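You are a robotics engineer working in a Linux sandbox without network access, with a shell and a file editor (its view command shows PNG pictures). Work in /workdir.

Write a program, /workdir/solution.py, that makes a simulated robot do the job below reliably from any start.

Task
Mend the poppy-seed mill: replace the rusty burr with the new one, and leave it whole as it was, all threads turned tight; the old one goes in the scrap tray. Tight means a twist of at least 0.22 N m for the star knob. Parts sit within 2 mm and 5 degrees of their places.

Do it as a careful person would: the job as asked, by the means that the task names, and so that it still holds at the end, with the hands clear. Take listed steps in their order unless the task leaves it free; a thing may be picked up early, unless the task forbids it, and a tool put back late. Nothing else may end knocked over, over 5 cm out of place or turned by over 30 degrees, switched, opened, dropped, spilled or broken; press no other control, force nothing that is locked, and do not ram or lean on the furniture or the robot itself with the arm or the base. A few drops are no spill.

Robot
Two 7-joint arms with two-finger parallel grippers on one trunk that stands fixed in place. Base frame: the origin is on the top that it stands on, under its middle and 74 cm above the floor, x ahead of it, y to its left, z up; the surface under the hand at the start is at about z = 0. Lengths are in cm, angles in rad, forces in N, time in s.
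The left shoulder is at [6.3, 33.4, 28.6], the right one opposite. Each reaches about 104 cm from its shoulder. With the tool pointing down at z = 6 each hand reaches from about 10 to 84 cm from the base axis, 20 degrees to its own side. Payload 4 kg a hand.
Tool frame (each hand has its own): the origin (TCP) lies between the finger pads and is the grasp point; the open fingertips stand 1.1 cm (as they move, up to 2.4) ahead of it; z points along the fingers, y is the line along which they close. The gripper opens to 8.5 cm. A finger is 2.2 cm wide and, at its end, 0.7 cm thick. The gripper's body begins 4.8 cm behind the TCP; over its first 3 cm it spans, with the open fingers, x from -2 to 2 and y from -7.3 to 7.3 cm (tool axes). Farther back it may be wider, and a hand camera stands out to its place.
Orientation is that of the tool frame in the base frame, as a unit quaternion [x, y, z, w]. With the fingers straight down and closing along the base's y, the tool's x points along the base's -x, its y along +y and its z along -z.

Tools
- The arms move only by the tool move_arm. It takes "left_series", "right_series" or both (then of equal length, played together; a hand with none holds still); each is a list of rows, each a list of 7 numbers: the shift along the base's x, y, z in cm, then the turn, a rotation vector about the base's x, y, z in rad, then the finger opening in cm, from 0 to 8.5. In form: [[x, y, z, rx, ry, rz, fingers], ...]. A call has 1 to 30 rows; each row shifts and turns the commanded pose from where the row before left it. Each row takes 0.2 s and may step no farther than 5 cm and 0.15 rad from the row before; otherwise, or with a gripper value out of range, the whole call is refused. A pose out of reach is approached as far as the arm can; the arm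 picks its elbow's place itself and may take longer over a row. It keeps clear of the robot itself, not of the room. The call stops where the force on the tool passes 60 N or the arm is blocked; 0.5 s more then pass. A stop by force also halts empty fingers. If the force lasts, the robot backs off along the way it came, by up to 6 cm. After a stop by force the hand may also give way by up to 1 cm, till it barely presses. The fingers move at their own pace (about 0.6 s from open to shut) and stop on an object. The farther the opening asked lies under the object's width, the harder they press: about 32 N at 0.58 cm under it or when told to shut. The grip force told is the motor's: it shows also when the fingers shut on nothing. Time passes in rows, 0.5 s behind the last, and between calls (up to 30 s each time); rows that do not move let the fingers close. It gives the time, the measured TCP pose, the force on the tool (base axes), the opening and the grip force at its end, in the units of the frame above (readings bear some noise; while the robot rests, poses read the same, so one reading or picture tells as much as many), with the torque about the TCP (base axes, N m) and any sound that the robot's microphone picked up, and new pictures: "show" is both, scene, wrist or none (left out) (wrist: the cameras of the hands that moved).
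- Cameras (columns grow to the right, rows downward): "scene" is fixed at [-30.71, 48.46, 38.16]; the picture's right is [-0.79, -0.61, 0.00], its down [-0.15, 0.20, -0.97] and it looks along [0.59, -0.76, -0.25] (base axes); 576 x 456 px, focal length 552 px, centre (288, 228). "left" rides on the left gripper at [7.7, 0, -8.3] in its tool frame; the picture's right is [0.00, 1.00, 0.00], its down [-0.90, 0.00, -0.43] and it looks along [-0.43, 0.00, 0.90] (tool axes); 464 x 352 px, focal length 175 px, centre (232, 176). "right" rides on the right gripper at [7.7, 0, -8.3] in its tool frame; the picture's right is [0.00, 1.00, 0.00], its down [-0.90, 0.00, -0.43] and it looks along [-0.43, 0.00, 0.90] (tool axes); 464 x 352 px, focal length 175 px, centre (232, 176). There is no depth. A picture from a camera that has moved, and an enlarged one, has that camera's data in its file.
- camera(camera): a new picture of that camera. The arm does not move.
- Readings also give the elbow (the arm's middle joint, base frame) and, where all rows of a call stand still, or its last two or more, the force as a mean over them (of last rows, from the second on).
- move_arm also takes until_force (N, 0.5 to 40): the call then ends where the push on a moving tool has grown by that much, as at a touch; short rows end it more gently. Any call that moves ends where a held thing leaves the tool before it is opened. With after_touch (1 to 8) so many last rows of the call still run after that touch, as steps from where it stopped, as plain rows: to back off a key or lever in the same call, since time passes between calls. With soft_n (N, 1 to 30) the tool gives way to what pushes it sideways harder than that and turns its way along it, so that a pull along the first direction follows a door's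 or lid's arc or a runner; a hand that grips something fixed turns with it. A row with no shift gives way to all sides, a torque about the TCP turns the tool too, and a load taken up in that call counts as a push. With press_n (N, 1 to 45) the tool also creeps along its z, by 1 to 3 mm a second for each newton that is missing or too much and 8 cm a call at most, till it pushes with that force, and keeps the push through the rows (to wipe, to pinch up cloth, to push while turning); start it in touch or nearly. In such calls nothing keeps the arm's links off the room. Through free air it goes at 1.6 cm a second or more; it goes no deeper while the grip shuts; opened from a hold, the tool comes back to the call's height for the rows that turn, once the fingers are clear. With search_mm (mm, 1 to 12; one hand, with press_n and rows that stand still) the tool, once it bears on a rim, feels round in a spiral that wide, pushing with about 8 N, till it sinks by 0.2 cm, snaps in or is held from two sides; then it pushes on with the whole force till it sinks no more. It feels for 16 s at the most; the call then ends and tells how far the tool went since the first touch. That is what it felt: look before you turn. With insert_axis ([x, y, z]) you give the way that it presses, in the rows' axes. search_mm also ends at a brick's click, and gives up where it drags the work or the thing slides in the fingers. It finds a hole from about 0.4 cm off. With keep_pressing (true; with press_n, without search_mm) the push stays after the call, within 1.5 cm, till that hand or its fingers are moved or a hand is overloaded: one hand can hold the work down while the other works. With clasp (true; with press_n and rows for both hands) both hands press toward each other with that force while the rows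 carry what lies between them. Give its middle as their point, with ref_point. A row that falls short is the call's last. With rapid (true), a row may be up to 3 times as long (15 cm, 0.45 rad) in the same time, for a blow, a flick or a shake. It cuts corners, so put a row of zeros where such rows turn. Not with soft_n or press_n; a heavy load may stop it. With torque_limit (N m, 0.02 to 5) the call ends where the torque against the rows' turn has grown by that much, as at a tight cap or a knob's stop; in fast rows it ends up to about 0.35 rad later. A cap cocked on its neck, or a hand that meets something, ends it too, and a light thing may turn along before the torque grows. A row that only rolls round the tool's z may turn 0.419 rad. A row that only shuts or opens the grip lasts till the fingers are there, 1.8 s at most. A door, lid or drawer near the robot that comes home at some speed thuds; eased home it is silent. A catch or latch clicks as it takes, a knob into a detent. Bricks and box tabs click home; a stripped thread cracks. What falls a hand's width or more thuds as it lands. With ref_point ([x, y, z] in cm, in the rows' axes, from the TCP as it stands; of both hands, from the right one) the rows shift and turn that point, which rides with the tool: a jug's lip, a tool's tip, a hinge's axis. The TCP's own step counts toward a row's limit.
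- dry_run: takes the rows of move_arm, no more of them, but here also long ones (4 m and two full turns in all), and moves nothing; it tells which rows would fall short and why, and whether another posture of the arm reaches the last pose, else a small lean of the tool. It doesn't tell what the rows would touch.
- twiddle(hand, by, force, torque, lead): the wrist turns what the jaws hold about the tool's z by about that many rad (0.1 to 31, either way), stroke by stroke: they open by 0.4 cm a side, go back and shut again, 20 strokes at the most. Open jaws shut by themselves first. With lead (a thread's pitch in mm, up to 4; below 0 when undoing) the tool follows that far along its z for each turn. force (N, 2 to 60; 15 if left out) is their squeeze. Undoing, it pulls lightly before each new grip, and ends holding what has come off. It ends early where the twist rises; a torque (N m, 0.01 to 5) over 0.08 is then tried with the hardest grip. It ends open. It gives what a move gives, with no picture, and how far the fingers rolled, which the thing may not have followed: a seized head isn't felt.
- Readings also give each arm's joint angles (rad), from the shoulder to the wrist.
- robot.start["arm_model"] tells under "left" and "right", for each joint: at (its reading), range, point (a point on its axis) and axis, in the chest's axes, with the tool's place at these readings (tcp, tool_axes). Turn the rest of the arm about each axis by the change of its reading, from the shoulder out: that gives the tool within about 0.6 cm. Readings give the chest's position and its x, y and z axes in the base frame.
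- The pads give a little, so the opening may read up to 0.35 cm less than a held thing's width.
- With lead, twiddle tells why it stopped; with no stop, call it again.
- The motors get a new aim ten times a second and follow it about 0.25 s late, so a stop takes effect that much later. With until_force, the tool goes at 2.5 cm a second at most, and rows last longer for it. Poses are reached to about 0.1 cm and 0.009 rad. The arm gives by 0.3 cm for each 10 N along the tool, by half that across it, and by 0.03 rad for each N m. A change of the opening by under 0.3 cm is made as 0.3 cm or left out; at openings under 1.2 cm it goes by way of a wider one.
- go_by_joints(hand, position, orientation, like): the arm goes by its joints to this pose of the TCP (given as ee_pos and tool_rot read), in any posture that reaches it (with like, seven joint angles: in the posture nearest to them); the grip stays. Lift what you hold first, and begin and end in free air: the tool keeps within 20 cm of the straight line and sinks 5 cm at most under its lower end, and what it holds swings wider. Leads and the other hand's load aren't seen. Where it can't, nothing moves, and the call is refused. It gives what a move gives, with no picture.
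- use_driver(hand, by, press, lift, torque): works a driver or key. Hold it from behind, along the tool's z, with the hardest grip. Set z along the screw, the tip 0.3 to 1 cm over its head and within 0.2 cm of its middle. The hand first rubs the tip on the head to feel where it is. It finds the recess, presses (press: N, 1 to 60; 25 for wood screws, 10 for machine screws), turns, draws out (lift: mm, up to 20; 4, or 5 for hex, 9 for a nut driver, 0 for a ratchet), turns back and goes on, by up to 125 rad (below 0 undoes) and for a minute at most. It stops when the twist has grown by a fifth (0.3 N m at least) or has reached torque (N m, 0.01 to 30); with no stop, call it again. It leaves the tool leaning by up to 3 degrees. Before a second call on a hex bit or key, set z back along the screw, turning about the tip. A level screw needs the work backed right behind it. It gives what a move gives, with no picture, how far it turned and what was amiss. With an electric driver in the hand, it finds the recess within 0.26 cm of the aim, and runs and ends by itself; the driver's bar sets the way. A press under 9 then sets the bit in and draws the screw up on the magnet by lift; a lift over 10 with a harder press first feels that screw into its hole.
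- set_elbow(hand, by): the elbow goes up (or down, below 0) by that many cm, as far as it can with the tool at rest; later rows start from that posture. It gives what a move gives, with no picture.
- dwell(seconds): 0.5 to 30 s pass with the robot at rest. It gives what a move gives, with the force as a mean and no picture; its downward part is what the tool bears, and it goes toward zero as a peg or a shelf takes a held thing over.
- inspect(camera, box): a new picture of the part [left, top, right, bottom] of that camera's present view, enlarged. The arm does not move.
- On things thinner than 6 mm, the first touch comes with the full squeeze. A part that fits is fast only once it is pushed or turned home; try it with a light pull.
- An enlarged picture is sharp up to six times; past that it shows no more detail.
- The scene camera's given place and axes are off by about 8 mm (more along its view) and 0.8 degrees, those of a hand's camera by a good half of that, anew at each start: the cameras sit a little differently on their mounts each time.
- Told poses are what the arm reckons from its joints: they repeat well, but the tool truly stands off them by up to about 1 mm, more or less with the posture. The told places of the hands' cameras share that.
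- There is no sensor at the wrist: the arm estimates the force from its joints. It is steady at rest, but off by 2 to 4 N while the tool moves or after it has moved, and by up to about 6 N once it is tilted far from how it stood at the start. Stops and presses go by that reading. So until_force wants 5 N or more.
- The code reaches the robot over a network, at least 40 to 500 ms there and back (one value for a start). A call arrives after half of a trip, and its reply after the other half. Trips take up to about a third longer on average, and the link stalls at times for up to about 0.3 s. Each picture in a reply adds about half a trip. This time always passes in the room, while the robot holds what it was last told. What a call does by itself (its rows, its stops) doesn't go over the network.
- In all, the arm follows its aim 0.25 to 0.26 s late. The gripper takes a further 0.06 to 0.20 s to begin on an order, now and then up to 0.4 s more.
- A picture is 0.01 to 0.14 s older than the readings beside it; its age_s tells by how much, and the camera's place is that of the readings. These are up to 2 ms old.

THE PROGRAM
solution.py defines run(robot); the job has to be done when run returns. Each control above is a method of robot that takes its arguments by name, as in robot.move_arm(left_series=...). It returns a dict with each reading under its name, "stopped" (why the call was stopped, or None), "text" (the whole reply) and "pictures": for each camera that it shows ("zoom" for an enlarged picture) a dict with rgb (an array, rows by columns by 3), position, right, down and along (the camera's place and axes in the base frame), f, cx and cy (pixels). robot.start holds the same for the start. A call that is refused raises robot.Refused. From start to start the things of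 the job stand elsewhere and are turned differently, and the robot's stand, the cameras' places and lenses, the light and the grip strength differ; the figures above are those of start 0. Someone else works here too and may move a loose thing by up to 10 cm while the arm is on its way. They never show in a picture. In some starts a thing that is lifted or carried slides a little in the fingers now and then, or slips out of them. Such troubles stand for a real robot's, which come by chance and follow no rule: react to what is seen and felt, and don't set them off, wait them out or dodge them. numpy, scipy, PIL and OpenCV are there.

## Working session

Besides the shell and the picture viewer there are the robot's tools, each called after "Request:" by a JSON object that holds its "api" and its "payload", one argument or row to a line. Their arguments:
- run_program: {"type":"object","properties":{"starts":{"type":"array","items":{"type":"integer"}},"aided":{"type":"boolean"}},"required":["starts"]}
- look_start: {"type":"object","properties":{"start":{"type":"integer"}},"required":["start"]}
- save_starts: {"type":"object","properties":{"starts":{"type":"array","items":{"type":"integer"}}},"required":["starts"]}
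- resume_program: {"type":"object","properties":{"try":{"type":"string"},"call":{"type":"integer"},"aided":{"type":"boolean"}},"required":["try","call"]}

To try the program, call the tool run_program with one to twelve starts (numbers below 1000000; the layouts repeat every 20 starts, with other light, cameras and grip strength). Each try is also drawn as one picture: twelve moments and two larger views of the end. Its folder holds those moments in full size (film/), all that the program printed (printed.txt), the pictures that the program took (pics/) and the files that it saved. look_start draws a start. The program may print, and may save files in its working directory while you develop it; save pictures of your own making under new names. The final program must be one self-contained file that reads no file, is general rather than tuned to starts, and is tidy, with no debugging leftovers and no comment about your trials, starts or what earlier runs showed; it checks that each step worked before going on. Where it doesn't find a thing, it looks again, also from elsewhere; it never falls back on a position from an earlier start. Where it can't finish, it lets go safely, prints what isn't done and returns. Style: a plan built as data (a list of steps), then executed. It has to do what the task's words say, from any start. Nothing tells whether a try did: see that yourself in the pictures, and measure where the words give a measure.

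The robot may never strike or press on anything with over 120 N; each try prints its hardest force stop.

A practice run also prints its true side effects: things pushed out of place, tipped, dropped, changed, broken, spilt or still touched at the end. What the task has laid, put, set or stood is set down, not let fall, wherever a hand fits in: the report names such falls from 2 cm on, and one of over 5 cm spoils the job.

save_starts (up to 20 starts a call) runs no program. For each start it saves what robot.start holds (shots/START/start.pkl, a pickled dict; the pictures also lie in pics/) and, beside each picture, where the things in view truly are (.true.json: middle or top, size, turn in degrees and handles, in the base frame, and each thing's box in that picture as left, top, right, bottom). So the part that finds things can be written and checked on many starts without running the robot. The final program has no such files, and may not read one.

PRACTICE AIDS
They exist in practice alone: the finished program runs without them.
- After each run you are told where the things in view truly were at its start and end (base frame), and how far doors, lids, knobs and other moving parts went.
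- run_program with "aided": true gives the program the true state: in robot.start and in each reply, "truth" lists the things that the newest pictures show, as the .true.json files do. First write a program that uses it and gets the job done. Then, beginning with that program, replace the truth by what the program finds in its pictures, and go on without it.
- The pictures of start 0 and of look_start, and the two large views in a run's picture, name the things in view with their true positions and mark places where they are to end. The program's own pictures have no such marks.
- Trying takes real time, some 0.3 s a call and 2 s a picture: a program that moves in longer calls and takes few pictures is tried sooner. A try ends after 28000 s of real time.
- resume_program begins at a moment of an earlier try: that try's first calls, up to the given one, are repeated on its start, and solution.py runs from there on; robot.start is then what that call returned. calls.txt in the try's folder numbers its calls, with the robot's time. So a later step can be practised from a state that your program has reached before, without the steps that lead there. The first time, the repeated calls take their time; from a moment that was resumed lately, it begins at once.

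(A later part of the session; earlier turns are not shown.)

```bash
cd /workdir; cat my/src/00_head* my/src/10_kin* my/src/20_room*
```

```text
"""Mends the poppy-seed mill: takes it apart, scraps the rusty burr, and builds it up with the new one."""
from dataclasses import dataclass, field
from functools import cached_property
from operator import itemgetter

import cv2
import numpy as np
from scipy import ndimage
from scipy.optimize import least_squares
from scipy.spatial.transform import Rotation


# ---------------------------------------------------------------- geometry of the robot
# A pose is [x, y, z, heading, lean]: the hand camera stands on the heading's side of the
# tool, and the fingers point down, leaning toward the heading.

UP = np.array([0.0, 0.0, 1.0])
LINK_RADIUS = 5.0
HAND_BALLS = np.array([  # tool x, y, z, radius
    [0, 0, -7, 3.2], [0, 5.2, -6, 2.2], [0, -5.2, -6, 2.2], [0, 0, -11, 4.3], [0, 0, -16, 4.8],
    [8.6, 0, -10, 3.0], [-4.6, 0, -12, 2.6], [5.2, 2.5, -18, 3.0], [5.2, -2.5, -18, 3.0]])
MAST_RODS = [((0, 0, 0), (0, 0, 6), 5.0), ((5.5, 0, 10), (-8, 0, 10), 3.3), ((1, 0, 10), (-14, 0, 75), 2.5)]


def tool_axes(poses):
    """Rotation matrices (tool to base) of poses."""
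    heading, lean = poses[..., 3], poses[..., 4, None]
    ahead = np.stack([np.cos(heading), np.sin(heading), 0 * heading], -1)
    x = ahead * np.cos(lean) + UP * np.sin(lean)
    z = ahead * np.sin(lean) - UP * np.cos(lean)
    return np.stack([x, np.cross(z, x), z], -1)


def pose_at(place, heading, lean=0.0, point=(0, 0, 0)):
    """The pose(s) that bring a point of the tool frame to a place."""
    pose = np.stack(np.broadcast_arrays(*np.asarray(place, float).T, heading, lean), -1).astype(float)
    pose[..., :3] -= tool_axes(pose) @ np.asarray(point, float)
    return pose


def raised(pose, by):
    return pose + by * np.array([0, 0, 1.0, 0, 0])


def at_height(pose, z):
    pose = np.array(pose)
    pose[..., 2] = z
    return pose


def wrap(angle, period=2 * np.pi):
    return (angle + period / 2) % period - period / 2


def unit(vector):
    return vector / np.linalg.norm(vector, axis=-1, keepdims=True)


def flat(heading):
    return np.array([np.cos(heading), np.sin(heading), 0.0])


def rod_balls(start, end, radius, count):
    """Balls (x, y, z, radius) strung between two points."""
    share = np.linspace(0, 1, count)[:, None]
    centres = np.asarray(start, float)[..., None, :] * (1 - share) + np.asarray(end, float)[..., None, :] * share
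    return np.concatenate([centres, np.full(centres.shape[:-1] + (1,), radius)], -1)


class Chain:
    """Kinematics of one arm, for many postures at once."""

    def __init__(self, model, chest):
        self.zero = np.array(model["at"])
        self.low, self.high = np.array(model["range"]).T
        self.points = np.array(model["point"]) + chest
        self.axes = unit(np.array(model["axis"]))
        self.tcp = np.array(model["tcp"]) + chest
        self.tool = np.array(model["tool_axes"]).T
        self.skew = np.cross(np.eye(3), self.axes[:, None, :])

    def forward(self, joints):
        """TCP, tool axes, joint points and joint axes."""
        turn = np.tile(np.eye(3), (len(joints), 1, 1))
        shift = np.zeros((len(joints), 3))
        points, axes = [], []
        for k, skew in enumerate(self.skew):
            points.append(turn @ self.points[k] + shift)
            axes.append(turn @ self.axes[k])
            angle = (joints[:, k] - self.zero[k])[:, None, None]
            turn = turn @ (np.eye(3) + np.sin(angle) * skew + (1 - np.cos(angle)) * (skew @ skew))
            shift = points[-1] - turn @ self.points[k]
        return turn @ self.tcp + shift, turn @ self.tool, np.stack(points, 1), np.stack(axes, 1)

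    def step(self, joints, poses):
        """The least joint motion toward nearby poses, and how dexterous the arm is there."""
        goal = tool_axes(poses)
        for _ in range(2):
            tcp, tool, points, axes = self.forward(joints)
            error = np.concatenate([(poses[:, :3] - tcp) / 100, np.cross(tool, goal, axis=1).sum(2) / 2], 1)
            columns = np.concatenate([np.cross(axes, tcp[:, None] - points) / 100, axes], 2)
            gram = columns.transpose(0, 2, 1) @ columns + 1e-5 * np.eye(6)
            joints = joints + np.clip(columns @ np.linalg.solve(gram, error[..., None]), -0.5, 0.5)[..., 0]
        return joints, np.sqrt(np.linalg.det(gram))

    def balls(self, joints, extra=()):
        """Balls that cover the arm beyond its shoulder, the hand, and `extra` balls of the tool frame."""
        tcp, tool, points, _ = self.forward(joints)
        hand = np.array([*HAND_BALLS, *extra])
        centres = tcp[:, None] + hand[:, :3] @ tool.transpose(0, 2, 1)
        radii = np.broadcast_to(hand[:, 3:], centres.shape[:2] + (1,))
        return np.concatenate([
            rod_balls(points[:, 2], points[:, 3], LINK_RADIUS, 4),
            rod_balls(points[:, 3], points[:, 5], LINK_RADIUS, 7),
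            rod_balls(points[:, 5], points[:, 6], LINK_RADIUS, 4),
            np.concatenate([centres, radii], 2)], 1)

# ---------------------------------------------------------------- what stands in the way

ROOM_CORNER = np.array([-40, -75, 0])
ROOM_SHAPE = (125, 150, 60)  # cells of 1 cm


def floor_cells():
    """The x and y of every cell of the table."""
    return np.stack(np.meshgrid(*(np.arange(n) + c for n, c in zip(ROOM_SHAPE[:2], ROOM_CORNER)), indexing="ij"), -1)


class Room:
    """Clearances from a height map, from balls of the robot, and from the things of the job."""

    def __init__(self, heights, balls):
        levels = np.arange(ROOM_SHAPE[2])
        taken = levels < heights[..., None]
        cells = floor_cells()
        for x, y, z, radius in balls:
            across = ((cells - (x, y)) ** 2).sum(-1)
            near = across < radius ** 2
            taken[near] |= across[near][:, None] + (levels - z) ** 2 < radius ** 2
        self.distance = ndimage.distance_transform_edt(~taken).astype(np.float32) - 0.5

    def clearance(self, balls, posts):
        """The least gap round each set of balls; posts are upright cylinders (x, y, radius, top)."""
        index = np.moveaxis(balls[..., :3] - ROOM_CORNER, -1, 0)
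        gap = ndimage.map_coordinates(self.distance, index, order=1, mode="nearest")
        for x, y, radius, top in posts:
            out, over = np.hypot(balls[..., 0] - x, balls[..., 1] - y) - radius, balls[..., 2] - top
            gap = np.minimum(gap, np.hypot(np.maximum(out, 0), np.maximum(over, 0)))
        return (gap - balls[..., 3]).min(-1)


@dataclass
class Stop:
    """A place that a hand is to visit, with the choices that it has there."""

    poses: np.ndarray            # choice, step, pose; the first step is in free air
    posts: list                  # to keep clear of on the way there
    work_posts: list             # to keep clear of in the later steps
    load: tuple = ()             # balls of what the hand carries on the way, in the tool frame
    extra_cost: np.ndarray = 0.0


@dataclass
class Route:
    cost: float
    way: np.ndarray              # poses that lead to the first stop
    choice: int
    joints: np.ndarray = field(repr=False, default=None)
    pose: np.ndarray = field(repr=False, default=None)


FINGER_BALLS = ((0, 3.5, 0.5, 2.0), (0, -3.5, 0.5, 2.0), (0, 0, 0, 2.0))


class Planner:
    """Rehearses the arm's motion through a list of stops and keeps the choices that go best."""

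    BEAM = 10
    CRUISE_HEIGHTS = (0.0, 26.0, 36.0)

    def __init__(self, chain, room):
        self.chain, self.room = chain, room

    def best(self, joints, pose, stops):
        """The cheapest Route to the first stop from which the later ones can be reached, or None."""
        routes = [Route(0.0, None, None, joints, pose)]
        for stop in stops:
            routes = self.extend(routes, stop)
            if not routes:
                return None
        return routes[0]

    def extend(self, routes, stop):
        options, ways = [], []
        for route in routes:
            for choice, poses in enumerate(stop.poses):
                short = wrap(poses[0, 3] - route.pose[3])
                lowest = max(route.pose[2], poses[0, 2])
                for turn in (short, short - np.copysign(2 * np.pi, short)):
                    steps = poses + [0, 0, 0, route.pose[3] + turn - poses[0, 3], 0]
                    for height in {max(lowest, h) for h in self.CRUISE_HEIGHTS}:
                        options.append((route, choice, 0.06 * abs(turn) + 0.02 * (height - lowest)))
                        ways.append([route.pose, at_height(route.pose, height), at_height(steps[0], height), *steps])
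        ways = np.array(ways)
        extra = np.broadcast_to(stop.extra_cost, len(stop.poses))
        cost = np.array([route.cost + detour + extra[choice] for route, choice, detour in options])
        joints = np.array([route.joints for route, _, _ in options])
        for leg in range(ways.shape[1] - 1):
            alive = np.isfinite(cost)
            if not alive.any():
                return []
            posts, balls = (stop.posts, (*FINGER_BALLS, *stop.load)) if leg < 3 else (stop.work_posts, ())
            joints[alive], strain = self.rehearse(joints[alive], ways[alive, leg], ways[alive, leg + 1], posts, balls)
            cost[alive] += strain
        kept = {}
        for k in np.argsort(cost)[:np.isfinite(cost).sum()]:
            route, choice, _ = options[k]
            first = (ways[k, 1:4], choice) if route.way is None else (route.way, route.choice)
            kept.setdefault((choice, round(ways[k, -1, 3], 1)), Route(cost[k], *first, joints[k], ways[k, -1]))
        return list(kept.values())[:self.BEAM]

    def rehearse(self, joints, start, end, posts, balls):
        """The postures after a straight leg, and its strain: infinite where it can't be done."""
        span = np.abs(end - start)
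        count = int(np.ceil(max(np.linalg.norm(span[:, :3], axis=1).max() / 3.0, span[:, 3:].max() / 0.2)))
        strain = np.zeros(len(joints))
        first_margin, first_gap = self.slack(joints, posts, balls)
        for share in np.linspace(0, 1, count + 1)[1:]:
            before = joints
            joints, dexterity = self.chain.step(joints, start + share * (end - start))
            margin, gap = self.slack(joints, posts, balls)
            here = (np.maximum(1 - margin / 0.3, 0).max(1) ** 2 + np.maximum(1 - gap / 5, 0) ** 2
                    + np.maximum(1 - dexterity / 0.04, 0) ** 2)
            barred = ((margin < np.minimum(0.04, first_margin - 0.03)).any(1) | (gap < np.minimum(0.5, first_gap - 0.3))
                      | (dexterity < 0.006) | (np.abs(joints - before).max(1) > 0.6))
            strain = np.where(barred, np.inf, np.maximum(strain, here))
        return joints, strain

    def slack(self, joints, posts, balls):
        margin = np.minimum(joints - self.chain.low, self.chain.high - joints)
        return margin, self.room.clearance(self.chain.balls(joints, balls), posts)
```

```bash
cd /workdir; cat my/src/30_arm* my/src/40_shapes* my/src/41_models*
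```

```text
# ---------------------------------------------------------------- driving an arm

class Trouble(Exception):
    """A step didn't go as it should."""


class Arm:
    """One arm: its latest readings, the pose that it was last told, and its motions."""

    MAX_ROWS = 30
    OPEN = 8.5

    def __init__(self, robot, name):
        self.robot, self.name = robot, name
        self.chain = Chain(robot.start["arm_model"][name], np.array(robot.start["chest position"]))
        self.opening = self.OPEN
        self.note(robot.start)
        self.aim_place, self.aim_axes = self.place, self.axes

    def note(self, reply):
        self.joints = np.array(reply[f"{self.name}_joint angles"])
        self.place = np.array(reply[f"{self.name}_ee_pos"])
        self.axes = Rotation.from_quat(reply[f"{self.name}_tool_rot"]).as_matrix()
        self.force = np.array(reply[f"{self.name}_ft_force"])
        self.width = reply[f"{self.name}_gripper_width"]
        self.squeeze = reply[f"{self.name}_finger_force"]
        self.stopped = reply["stopped"]

    def trust_readings(self, share):
        """Moves the estimate of the told pose toward the readings, so that errors don't add up."""
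        self.aim_place = self.aim_place + share * (self.place - self.aim_place)
        turn = Rotation.from_matrix(self.axes @ self.aim_axes.T).as_rotvec()
        self.aim_axes = Rotation.from_rotvec(share * turn).as_matrix() @ self.aim_axes

    @property
    def pose(self):
        x, y, z = self.aim_axes.T
        return np.array([*self.aim_place, np.arctan2(y[0], -y[1]), np.arctan2(x[2], -z[2])])

    def follow(self, way, pace=3.0, turn_pace=0.13, **options):
        """Goes through poses whose headings run on from the present one; tells whether it got there."""
        poses = [self.pose]
        for goal in way:
            start = poses[-1]
            count = max(np.linalg.norm(goal[:3] - start[:3]) / pace, np.linalg.norm(goal[3:] - start[3:]) / turn_pace)
            if count > 0.01 or len(poses) == 1:
                poses.extend(np.linspace(start, goal, max(1, int(np.ceil(count - 1e-6))) + 1)[1:])
        for first in range(1, len(poses), self.MAX_ROWS):
            if not self.play(np.array(poses[first:first + self.MAX_ROWS]), **options):
                return False
        return True

    def play(self, poses, **options):
        places = np.vstack([self.aim_place, poses[:, :3]])
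        axes = np.concatenate([self.aim_axes[None], tool_axes(poses)])
        turns = Rotation.from_matrix(axes[1:] @ axes[:-1].transpose(0, 2, 1)).as_rotvec()
        rows = np.column_stack([np.diff(places, axis=0), turns, np.full(len(poses), self.opening)])
        self.note(self.robot.move_arm(**{f"{self.name}_series": rows.tolist()}, **options))
        self.aim_place, self.aim_axes = places[-1], axes[-1]
        if self.stopped or "press_n" in options:
            self.trust_readings(1.0)
        elif np.linalg.norm(self.place - self.aim_place) > 1.0:
            self.trust_readings(1.0)
            self.stopped = "it fell short"
        return not self.stopped

    def move_to(self, pose, **options):
        heading = self.pose[3]
        return self.follow([np.array([*pose[:3], heading + wrap(pose[3] - heading), pose[4]])], **options)

    def rise(self, by, **options):
        return self.follow([raised(self.pose, by)], **options)

    def settle_at(self, pose, within=0.05):
        """Goes to a nearby pose in free air, and corrects what the readings show to be left."""
        arrived = self.move_to(pose, pace=1.0)
        for _ in range(3):
            if not arrived or np.linalg.norm((self.place - pose[:3]) * (1, 1, 0.5)) < within:
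                break
            self.trust_readings(0.6)
            arrived = self.move_to(pose)
        return arrived

    def set_fingers(self, opening):
        self.opening = opening
        self.note(self.robot.move_arm(**{f"{self.name}_series": [[0, 0, 0, 0, 0, 0, opening]]}))

    def twiddle(self, **options):
        reply = self.robot.twiddle(hand=self.name, **options)
        self.note(reply)
        self.trust_readings(1.0)
        self.opening = 0.0 if self.squeeze > 5 else self.width
        return reply

# ---------------------------------------------------------------- shapes of the things

@dataclass(frozen=True)
class Frame:
    """Where a thing is: the middle of its underside, and its axes as columns."""

    place: np.ndarray
    axes: np.ndarray

    @staticmethod
    def at(place, heading=0.0, tilt=0.0, spin=0.0):
        return Frame(np.asarray(place, float), Rotation.from_euler("ZYZ", [heading, tilt, spin]).as_matrix())

    @property
    def heading(self):
        return np.arctan2(self.axes[1, 0], self.axes[0, 0])

    @property
    def tilt(self):
        return np.arccos(np.clip(self.axes[2, 2], -1, 1))

    def outer(self, points):
        return np.asarray(points, float) @ self.axes.T + self.place

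    def inner(self, points):
        return (points - self.place) @ self.axes

    def times(self, other):
        return Frame(self.outer(other.place), self.axes @ other.axes)

    def inverse(self):
        return Frame(-self.place @ self.axes, self.axes.T)

    def moved(self, shift, turn=(0, 0, 0), about=(0, 0, 0)):
        """Shifted and turned along the base's axes, the turn being about a point of its own."""
        axes = Rotation.from_rotvec(turn).as_matrix() @ self.axes
        return Frame(self.place + shift + (self.axes - axes) @ about, axes)


def ring(radius, z, lobes=0.0):
    """A closed round edge; `lobes` is the depth of six notches in it."""
    angle = np.arange(62) * np.pi / 30
    radius = radius - lobes * np.sin(3 * angle) ** 2
    return np.column_stack([radius * np.cos(angle), radius * np.sin(angle), z + 0 * angle])


def line(start, end, count=16):
    return np.linspace(start, end, count + 2)


def square(half_x, half_y, z, corner):
    """The four straight edges of a rectangle with rounded corners."""
    return ([line((s * half_x, corner - half_y, z), (s * half_x, half_y - corner, z)) for s in (-1, 1)]
            + [line((corner - half_x, s * half_y, z), (half_x - corner, s * half_y, z)) for s in (-1, 1)])


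class Shape:
    """A solid of turned sections (colour, outline in radius and z) and blocks (colour, low, high corner),
    with the edges that show in a picture."""

    CELL = 0.04

    def __init__(self, sections=(), blocks=(), edges=(), period=0.0):
        self.blocks = [(colour, np.array(low), np.array(high)) for colour, low, high in blocks]
        self.period = period
        self.edges = list(edges)
        self.walls = np.array([[*a, *b] for _, outline in sections for a, b in zip(outline, outline[1:])
                               if abs(a[1] - b[1]) > 0.7]).reshape(-1, 4)
        self.filled = np.zeros((500, 200), np.uint8)
        for _, outline in sections:
            cv2.fillPoly(self.filled, [np.round(np.array(outline) / self.CELL).astype(np.int32)], 1)
        self.filled = cv2.erode(self.filled, np.ones((3, 3), np.uint8))
        self.filled[0] = 0
        self.skin, self.colours = self.paint(sections)
        self.middle = (self.skin.min(0) + self.skin.max(0)) / 2
        self.reach = np.linalg.norm(self.skin - self.middle, axis=1).max()

    def paint(self, sections, count=900):
        """Points strewn evenly over the surface, and their colours."""
        random = np.random.default_rng(0)
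        faces = []
        for colour, outline in sections:
            for a, b in zip(np.array(outline), np.array(outline[1:])):
                radius, z = (a + random.random((count, 1)) * (b - a)).T
                angle = random.random(count) * 2 * np.pi
                points = np.column_stack([radius * np.cos(angle), radius * np.sin(angle), z])
                faces.append((np.pi * (a[0] + b[0]) * np.linalg.norm(b - a), colour, points))
        for colour, low, high in self.blocks:
            for axis in range(3):
                points = low + random.random((count, 3)) * (high - low)
                points[:, axis] = random.choice([low[axis], high[axis]], count)
                faces.append((2 * np.prod(np.delete(high - low, axis)), colour, points))
        total = sum(area for area, _, _ in faces)
        faces = [(colour, points[:int(count * area / total) + 1]) for area, colour, points in faces]
        return np.concatenate([p for _, p in faces]), np.concatenate([[c] * len(p) for c, p in faces])

    def contains(self, points):
        row = np.clip(points[..., 2] / self.CELL + 0.5, 0, self.filled.shape[0] - 1).astype(int)
        column = np.minimum(np.hypot(points[..., 0], points[..., 1]) / self.CELL + 0.5, self.filled.shape[1] - 1)
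        inside = self.filled[row, column.astype(int)] > 0
        for _, low, high in self.blocks:
            inside |= ((points > low + self.CELL) & (points < high - self.CELL)).all(-1)
        return inside

    def hides(self, points, eye):
        """Which points it hides from an eye; all in its own frame."""
        way = unit(eye - points)
        ahead = ((self.middle - points) * way).sum(1)
        miss = ((self.middle - points) ** 2).sum(1) - ahead ** 2
        near = (miss < self.reach ** 2) & (ahead > -self.reach)
        half = np.sqrt(self.reach ** 2 - miss[near])
        last = np.minimum(ahead[near] + half, np.linalg.norm(eye - points[near], axis=1))
        steps = np.linspace(np.maximum(ahead[near] - half, 0.1), last, int(self.reach * 14), axis=1)
        hidden = np.zeros(len(points), bool)
        hidden[near] = self.contains(points[near, None] + steps[..., None] * way[near, None]).any(1)
        return hidden

    def contour(self, eye):
        """Points and directions of its edges, and of the outlines of its round walls as an eye sees them."""
        edges = list(self.edges)
        for r0, z0, r1, z1 in self.walls:
            cosine = (r0 + (r1 - r0) * (eye[2] - z0) / (z1 - z0)) / (np.hypot(*eye[:2]) + 1e-6)
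            for side in (-1, 1) if abs(cosine) < 0.9 else ():
                out = flat(np.arctan2(eye[1], eye[0]) + side * np.arccos(cosine))
                edges.append(line(r0 * out + z0 * UP, r1 * out + z1 * UP, 5))
        return (np.concatenate([edge[1:-1] for edge in edges]),
                np.concatenate([unit(edge[2:] - edge[:-2]) for edge in edges]))


def burr_shape(cone, faces):
    return Shape(
        sections=[(faces, [(0.45, 0.2), (0.45, 0), (2.8, 0), (2.8, 0.2)]),
                  (cone, [(0.45, 0.1), (2.8, 0.1), (2.8, 1.1), (1.3, 2.7), (0.45, 2.7)]),
                  (faces, [(0.45, 2.6), (1.3, 2.6), (1.2, 2.8), (0.45, 2.8)])],
        edges=[ring(1.2, 2.8), ring(0.44, 2.8), ring(2.79, 1.1), ring(2.79, 0)])


NEW_SHAPE, OLD_SHAPE = burr_shape("mirror", "grey"), burr_shape("rust", "rust")
MILL_SHAPE = Shape(
    sections=[("red", [(0, 2.0), (5.7, 2.0), (5.6, 2.7), (3.6, 3.1), (3.6, 4.7), (0, 4.7)]),
              ("mirror", [(0, 4.6), (5.0, 4.6), (5.79, 5.97), (5.46, 5.97), (4.9, 4.93), (0, 4.93)]),
              ("red", [(0, 4.9), (2.0, 4.9), (2.0, 7.2), (0, 7.2)]),
              ("mirror", [(0, 7.2), (0.4, 7.2), (0.4, 17.7), (0.3, 17.8), (0, 17.8)])],
    blocks=[("wood", (-7.4, -7.4, 0.4), (7.4, 7.4, 1.7))],
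    edges=[ring(5.79, 5.97), ring(5.46, 5.97), ring(4.9, 4.93), ring(2.0, 7.2), ring(0.3, 17.8),
           *square(7.47, 7.47, 1.7, 0.8)],
    period=np.pi / 2)
HOPPER_SHAPE = Shape(
    sections=[("red", [(2.9, 0), (3.58, 0), (3.58, 2.0), (2.3, 2.2), (1.8, 2.2), (2.9, 0)]),
              ("mirror", [(1.9, 2.2), (2.3, 2.2), (4.3, 5.15), (3.97, 5.15), (1.9, 2.2)]),
              ("red", [(0.45, 1.8), (1.0, 1.8), (1.0, 7.55), (0.45, 7.55)])],
    blocks=[("red", (0.9, -0.64, 5.5), (9.3, 0.64, 5.9)), ("wood", (7.6, -0.9, 5.9), (9.4, 0.9, 9.6))],
    edges=[ring(4.3, 5.15), ring(3.97, 5.15), ring(1.0, 7.5), ring(0.47, 7.52), ring(3.58, 0.2),
           line((1.5, 0.66, 5.85), (7, 0.66, 5.85), 30), line((1.5, -0.66, 5.85), (7, -0.66, 5.85), 30)],
    period=2 * np.pi)
COLLAR_SHAPE = Shape(
    sections=[("brass", [(0.45, 0), (1.3, 0), (1.3, 1.2), (0.45, 1.2)])],
    edges=[ring(1.3, 1.11), ring(0.45, 1.15), ring(1.3, 0.08), ring(0.45, 0.05)])
KNOB_SHAPE = Shape(
    sections=[("black", [(0.4, 0), (1.0, 0), (1.0, 1.0), (1.55, 1.1), (1.65, 1.3), (1.65, 1.7), (1.65, 2.2),
                         (1.35, 2.5), (0, 2.5)])],
    edges=[ring(1.5, 2.5, 0.2), ring(1.79, 2.18, 0.23), ring(1.79, 1.3, 0.23), ring(1.0, 0.05)],
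    period=np.pi / 3)
TRAY_SHAPE = Shape(
    blocks=[("grey", (-5.5, -4.75, 0), (5.5, 4.75, 0.4))],
    edges=square(5.75, 5.0, 2.2, 1.3),
    period=np.pi)


def tip_ahead(width):
    """How far the fingertips stand ahead of the TCP at an opening."""
    return np.interp(width, (0, 3.4, 5.6, 8.5), (2.4, 2.2, 1.9, 1.1))


def hand_shape(width):
    """The parts of a gripper that its camera sees, in the tool frame."""
    blocks = [("grey", (-2.4, -4.5, -7), (2.4, 4.5, -4.6))]
    for half, thick, back, short in ((1.25, 1.0, -1.8, -0.1), (1.5, 2.2, -3, 1.6), (2.2, 5.0, -6, 3.6)):
        front = tip_ahead(width) - short
        blocks += [("grey", (-half, width / 2 - 0.1, back), (half, width / 2 + thick, front)),
                   ("grey", (-half, -width / 2 - thick, back), (half, 0.1 - width / 2, front))]
    return Shape(blocks=blocks)


@dataclass(frozen=True, eq=False)
class Thing:
    name: str
    shape: Shape
    radius: float        # of the room that it takes up
    patch: tuple         # what it looks like from afar: colour, height, radius
    rests: tuple = ()    # how it may lie when it has toppled: tilt and spin, in degrees


@dataclass(frozen=True, eq=False)
class Part(Thing):
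    seat: float = 0.0    # the height of its underside on the mill
    mouth: float = 0.0   # how far up in it the bore begins
    waist: tuple = ()    # where it is taken: height, width, and how far the fingertips reach below that
    belt: tuple = ()     # the height and width at which it is taken when it has toppled
    lean: float = 0.0    # of the hand, so that the spindle passes in front of the gripper's body


SPINDLE_TOP = 17.8
TRAY_FLOOR = 0.4
BURR = dict(seat=7.2, mouth=0.0, belt=(0.55, 5.6), lean=np.radians(41), rests=((133, 0), (180, 0), (90, 0)))
MILL = Thing("mill", MILL_SHAPE, 10.0, ("wood", 1.7, 8.5))
TRAY = Thing("scrap tray", TRAY_SHAPE, 7.0, ("grey", 1.0, 5.0))
KNOB = Part("star knob", KNOB_SHAPE, 1.8, ("black", 1.8, 1.6), seat=17.0, waist=(1.75, 3.4, 1.05), belt=(1.75, 3.4),
            rests=[(tilt, spin) for tilt in (55, 90, 180) for spin in (0, 30)])
COLLAR = Part("brass collar", COLLAR_SHAPE, 1.3, ("brass", 0.9, 1.3), seat=15.8, waist=(0.6, 2.6, 0.45),
              belt=(0.6, 2.6), rests=((90, 0),))
HOPPER = Part("hopper", HOPPER_SHAPE, 4.3, ("red", 3.5, 4.3), seat=8.2, mouth=1.8, waist=(6.6, 1.9, 1.5),
              belt=(1.0, 7.1), rests=[(82, spin) for spin in (-60, 60)])
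OLD_BURR = Part("rusty burr", OLD_SHAPE, 2.8, ("rust", 1.6, 2.6), waist=(0.55, 5.6, 0.85), **BURR)
NEW_BURR = Part("new burr", NEW_SHAPE, 2.8, ("grey", 2.2, 2.0), waist=(0.55, 5.6, 0.45), **BURR)
```

```bash
cd /workdir; cat my/src/50_view* my/src/52_fit*
```

```text
# ---------------------------------------------------------------- pictures

FAINT_EDGE = 0.035  # change of colour for each pixel, as a share of the brightness

COLOURS = {  # ranges of greenness, warmth and lightness, as logarithms of ratios to the table's colour
    "table": ((-0.05, 0.07), (-0.1, 0.1), (-1.1, 0.7)),
    "wood": ((-0.16, 0.04), (0.14, 0.55), (-1.6, 0.7)),
    "brass": ((-0.03, 1.0), (0.22, 2.0), (-2.5, 1.0)),
    "red": ((-1.5, -0.2), (0.1, 1.5), (-3.0, 0.5)),
    "rust": ((-0.55, -0.11), (0.2, 0.8), (-3.0, 0.5)),
    "grey": ((-0.25, -0.06), (-0.16, 0.14), (-1.3, 1.5)),
    "black": ((-0.3, 0.0), (-0.2, 0.2), (-4.0, -0.35))}


class View:
    """A picture, and its camera in the base frame."""

    def __init__(self, picture, mount, table_colour, blockers):
        self.smooth = cv2.GaussianBlur(picture["rgb"].astype(np.float32), (0, 0), 0.8)
        self.table_colour = table_colour
        self.told = Frame(np.array(picture["position"]), np.array([picture[k] for k in ("right", "down", "along")]).T)
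        self.focal, self.centre = picture["f"], np.array([picture["cx"], picture["cy"]]) - 0.5
        self.size = np.array(self.smooth.shape[1::-1])
        self.blockers = blockers
        self.remount(mount)

    def remount(self, mount):
        """Corrects the camera's told place by a shift and a turn along its own axes."""
        self.camera = self.told.times(Frame(mount[:3], Rotation.from_rotvec(mount[3:]).as_matrix()))

    def pixels(self, points):
        seen = self.camera.inner(points)
        return self.centre + self.focal * seen[..., :2] / np.maximum(seen[..., 2:], 0.1)

    def scale(self, points):
        """Pixels for each cm at these points."""
        return self.focal / np.maximum(self.camera.inner(points)[..., 2], 0.1)

    def covers(self, pixels, margin=3):
        return ((pixels > margin) & (pixels < self.size - 1 - margin)).all(-1)

    def shows(self, points, solids=()):
        """Which points lie in the picture with nothing known in front of them."""
        shown = self.covers(self.pixels(points))
        for shape, frame in (*solids, *self.blockers):
            shown[shown] = ~shape.hides(frame.inner(points[shown]), frame.inner(self.camera.place))
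        return shown

    def contour(self, solids):
        """The edges of solids that should show: points, and their normals in the picture."""
        points, ways = [], []
        for shape, frame in solids:
            own_points, own_ways = shape.contour(frame.inner(self.camera.place))
            points.append(frame.outer(own_points))
            ways.append(own_ways @ frame.axes.T)
        points, ways = np.concatenate(points), np.concatenate(ways)
        shown = self.shows(points, solids)
        along = self.pixels(points[shown] + 0.01 * ways[shown]) - self.pixels(points[shown])
        return points[shown], unit(along[:, ::-1] * (1, -1) + 1e-9)

    @staticmethod
    def sample(image, pixels):
        """Values of an image at a two-dimensional array of pixels."""
        return cv2.remap(image, pixels.astype(np.float32), None, cv2.INTER_LINEAR, borderMode=cv2.BORDER_REPLICATE)

    @cached_property
    def colours(self):
        """For each colour's name, how well each pixel has it (0 to 1)."""
        red, green, blue = np.log((self.smooth + 3) / (self.table_colour + 3)).transpose(2, 0, 1)
        tones = green - (red + blue) / 2, (red - blue) / 2, (red + green + blue) / 3
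        return {name: np.prod([np.clip(0.5 + np.minimum(tone - low, high - tone) / soft, 0, 1)
                               for tone, (low, high), soft in zip(tones, ranges, (0.04, 0.06, 0.3))], 0, np.float32)
                for name, ranges in COLOURS.items()}

    def colour_at(self, name, points):
        """How well a two-dimensional array of points shows a colour; 0 outside the picture."""
        pixels = self.pixels(points)
        return self.sample(self.colours[name], pixels) * self.covers(pixels, 0)

    @cached_property
    def grain(self):
        """The direction of edges (cosine and sine of twice its angle), fading where they are faint."""
        light = self.smooth.mean(2, keepdims=True) + 25
        across, down = (cv2.Scharr(self.smooth, -1, *order, scale=1 / 32) / light for order in ((1, 0), (0, 1)))
        xx, yy, xy = (across ** 2).sum(2), (down ** 2).sum(2), (across * down).sum(2)
        strongest = cv2.dilate(xx + yy, np.ones((5, 5))) + FAINT_EDGE ** 2
        return np.dstack([xx - yy, 2 * xy]) / strongest[..., None]

    def edges_near(self, pixels, normals, spread):
        """How far along its normal the best edge lies from each pixel, and how clear it is (0 to 1)."""
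        steps = np.arange(-(count := int(5 * spread) + 6), count + 1) / 2
        profile = self.sample(self.smooth, pixels[:, None] + steps[:, None] * normals[:, None])
        slope = np.linalg.norm(ndimage.gaussian_filter1d(profile, 1.2, axis=1, order=1), axis=2) * 2
        clear = slope / (profile.mean(2) + 25)
        peak = (slope[:, 1:-1] > slope[:, :-2]) & (slope[:, 1:-1] >= slope[:, 2:])
        best = (peak * np.sqrt(clear[:, 1:-1]) * np.exp(-0.5 * (steps[1:-1] / spread) ** 2)).argmax(1) + 1
        rows = np.arange(len(pixels))
        before, at, after = (slope[rows, best + k] for k in (-1, 0, 1))
        offsets = steps[best] + np.clip((after - before) / (4 * at - 2 * before - 2 * after + 1e-6), -1, 1) / 2
        return offsets, peak[rows, best - 1] * clear[rows, best] ** 2 / (clear[rows, best] ** 2 + FAINT_EDGE ** 2)

# ---------------------------------------------------------------- fitting shapes to pictures
# A body is a list of (shape, frame) that stand together, the frames being relative to the body's.

class Hidden(Trouble):
    """Too little of a thing shows in a picture."""


def placed(body, frame):
    return [(shape, frame.times(own)) for shape, own in body]


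class Match:
    """The edges found in a view near where a body's edges should show."""

    WORTH = 25  # how many independent measurements they count as

    def __init__(self, view, body, frame, spread):
        points, self.normals = view.contour(placed(body, frame))
        if len(points) < 20:
            raise Hidden("too little of it shows")
        self.view, self.points = view, frame.inner(points)
        pixels, scale = view.pixels(points), view.scale(points)
        spread = max(spread * np.median(scale), 1.2)
        self.offsets, self.clear = view.edges_near(pixels, self.normals, spread)
        self.found = pixels + self.offsets[:, None] * self.normals
        self.noise = np.hypot(0.4, 0.025 * scale)
        self.outlier = np.maximum(0.6 * spread, self.noise)

    def misfits(self, frame):
        gaps = ((self.view.pixels(frame.outer(self.points)) - self.found) * self.normals).sum(1)
        return np.arctan(gaps / self.outlier) * self.outlier / self.noise * np.sqrt(self.clear * self.WORTH / len(gaps))

    @property
    def quality(self):
        return np.mean(self.clear * np.exp(-0.5 * (self.offsets / (2 * self.noise)) ** 2))


def refine(view, body, start, leeway, expected=None, spread=0.3):
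    """The frame near `start` at which the body's edges fit best, and how well (0 to 1).

    `leeway` tells how far it may plausibly be from the expected frame: along and about the base's axes.
    """
    expected, leeway, about = expected or start, np.maximum(leeway, 1e-5), body[0][0].middle * UP
    change = np.concatenate([start.outer(about) - expected.outer(about),
                             Rotation.from_matrix(start.axes @ expected.axes.T).as_rotvec()]) / leeway

    def frame_of(change):
        return expected.moved(*np.split(change * leeway, 2), about)

    for share in (1, 0.6, 0.4, 0.3, 0.3):
        try:
            match = Match(view, body, frame_of(change), spread * share)
        except Hidden:
            return start, 0.0
        change = least_squares(lambda c: np.concatenate([match.misfits(frame_of(c)), c]), change, max_nfev=8).x
    return frame_of(change), match.quality


def colour_score(view, body, frame, shifts):
    """The share of the body's surface that shows its own colour, for each shift of its frame."""
    solids = placed(body, frame)
    points = np.concatenate([own.outer(shape.skin) for shape, own in solids])
    names = np.concatenate([shape.colours for shape, _ in solids])
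    every = np.flatnonzero(names != "mirror")[::2 * len(solids)]
    shown = every[view.shows(points[every], solids)]
    total = sum(view.colour_at(name, points[shown][names[shown] == name] + shifts[:, None]).sum(1)
                for name in set(names[shown]))
    return total / max(len(shown), 1) + np.zeros(len(shifts))


def edge_score(view, body, frame, shifts, blur):
    """How well the body's edges run along the picture's, for each shift of its frame."""
    points, normals = view.contour(placed(body, frame))
    if len(points) < 20:
        return np.zeros(len(shifts))
    grain = cv2.GaussianBlur(view.grain, (0, 0), max(blur * np.median(view.scale(points)), 0.5))
    twice = np.column_stack([normals[:, 0] ** 2 - normals[:, 1] ** 2, 2 * normals[:, 0] * normals[:, 1]])
    pixels = view.pixels(points + shifts[:, None])
    return ((view.sample(grain, pixels) * twice).sum(2) * view.covers(pixels)).mean(1)


def recognise(view, body, guesses, shifts, leeway):
    """The best fit that grows from any of the guessed frames with any of the shifts, and its merit (0 to 1)."""
    leads = []
    for guess in guesses:
        scores = edge_score(view, body, guess, shifts, 0.06) + 0.3 * colour_score(view, body, guess, shifts)
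        leads.append((scores.max(), guess.moved(shifts[scores.argmax()])))
    fits = [(0.0, guesses[0])]
    for _, lead in sorted(leads, key=itemgetter(0), reverse=True)[:1 + len(guesses) // 20]:
        frame, quality = refine(view, body, lead, leeway, spread=0.15)
        fits.append((quality * min(1.0, 0.3 + 1.4 * colour_score(view, body, frame, np.zeros((1, 3)))[0]), frame))
    return max(fits, key=itemgetter(0))[::-1]


def likely_places(view, thing, count, near=None):
    """Places on the table where a patch of a thing's colour lies with table around it."""
    colour, height, radius = thing.patch
    step = min(radius / 4, 0.5)
    cells = np.stack(np.meshgrid(np.arange(-10, 80, step), np.arange(-70, 70, step), [height], indexing="ij"), -1)[:, :, 0]
    apart = np.linalg.norm(level_shifts(1.7 * radius + 2, step), axis=1)
    apart = apart.reshape(int(np.sqrt(len(apart))), -1)

    def share(name, area):
        return cv2.filter2D(view.colour_at(name, cells).astype(np.float32), -1, area / area.sum())

    around = (apart > 1.4 * radius + 1) & (apart < 1.7 * radius + 2)
    scores = (share(colour, apart < radius) - 0.7 * share(colour, around)) * (0.15 + share("table", around))
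    if near is not None:
        scores *= 1 + np.exp(-(np.linalg.norm(cells[..., :2] - near[:2], axis=-1) / 15) ** 2)
    peaks = np.argwhere((scores == ndimage.maximum_filter(scores, int(3 * radius / step))) & (scores > 0.05))
    return [cells[i, j] * (1, 1, 0) for i, j in sorted(peaks, key=lambda peak: -scores[tuple(peak)])[:count]]


def level_shifts(reach, step):
    across = np.arange(-round(reach / step), round(reach / step) + 1) * step
    return np.stack(np.meshgrid(across, across, [0.0]), -1).reshape(-1, 3)


def calibrate(views, body, frames):
    """The mount of a hand's camera that makes several views of one upright body agree."""
    leeway = np.array([0.5] * 3 + [0.01] * 3 + [1.0, 1.0, 0.1] + [0.05] * (3 * len(views)))
    start = Frame.at(np.mean([frame.place for frame in frames], 0) * (1, 1, 0), frames[0].heading)

    def frames_of(change):
        change = change * leeway
        for view in views:
            view.remount(change[:6])
        return [start.moved(sway + (*change[6:8], 0), UP * change[8]) for sway in change[9:].reshape(-1, 3)]

    def misfits(change):
        return np.concatenate([match.misfits(frame) for match, frame in zip(matches, frames_of(change))] + [change])

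    change = np.zeros(len(leeway))
    for spread in (0.1, 0.1, 0.06):
        matches = [Match(view, body, frame, spread) for view, frame in zip(views, frames)]
        for match in matches:
            match.outlier = match.outlier * (1 if change.any() else 10)
        change = least_squares(misfits, change, max_nfev=10).x
        frames = frames_of(change)
    return change[:6] * leeway[:6], min(Match(view, body, frame, 0.06).quality for view, frame in zip(views, frames))
```

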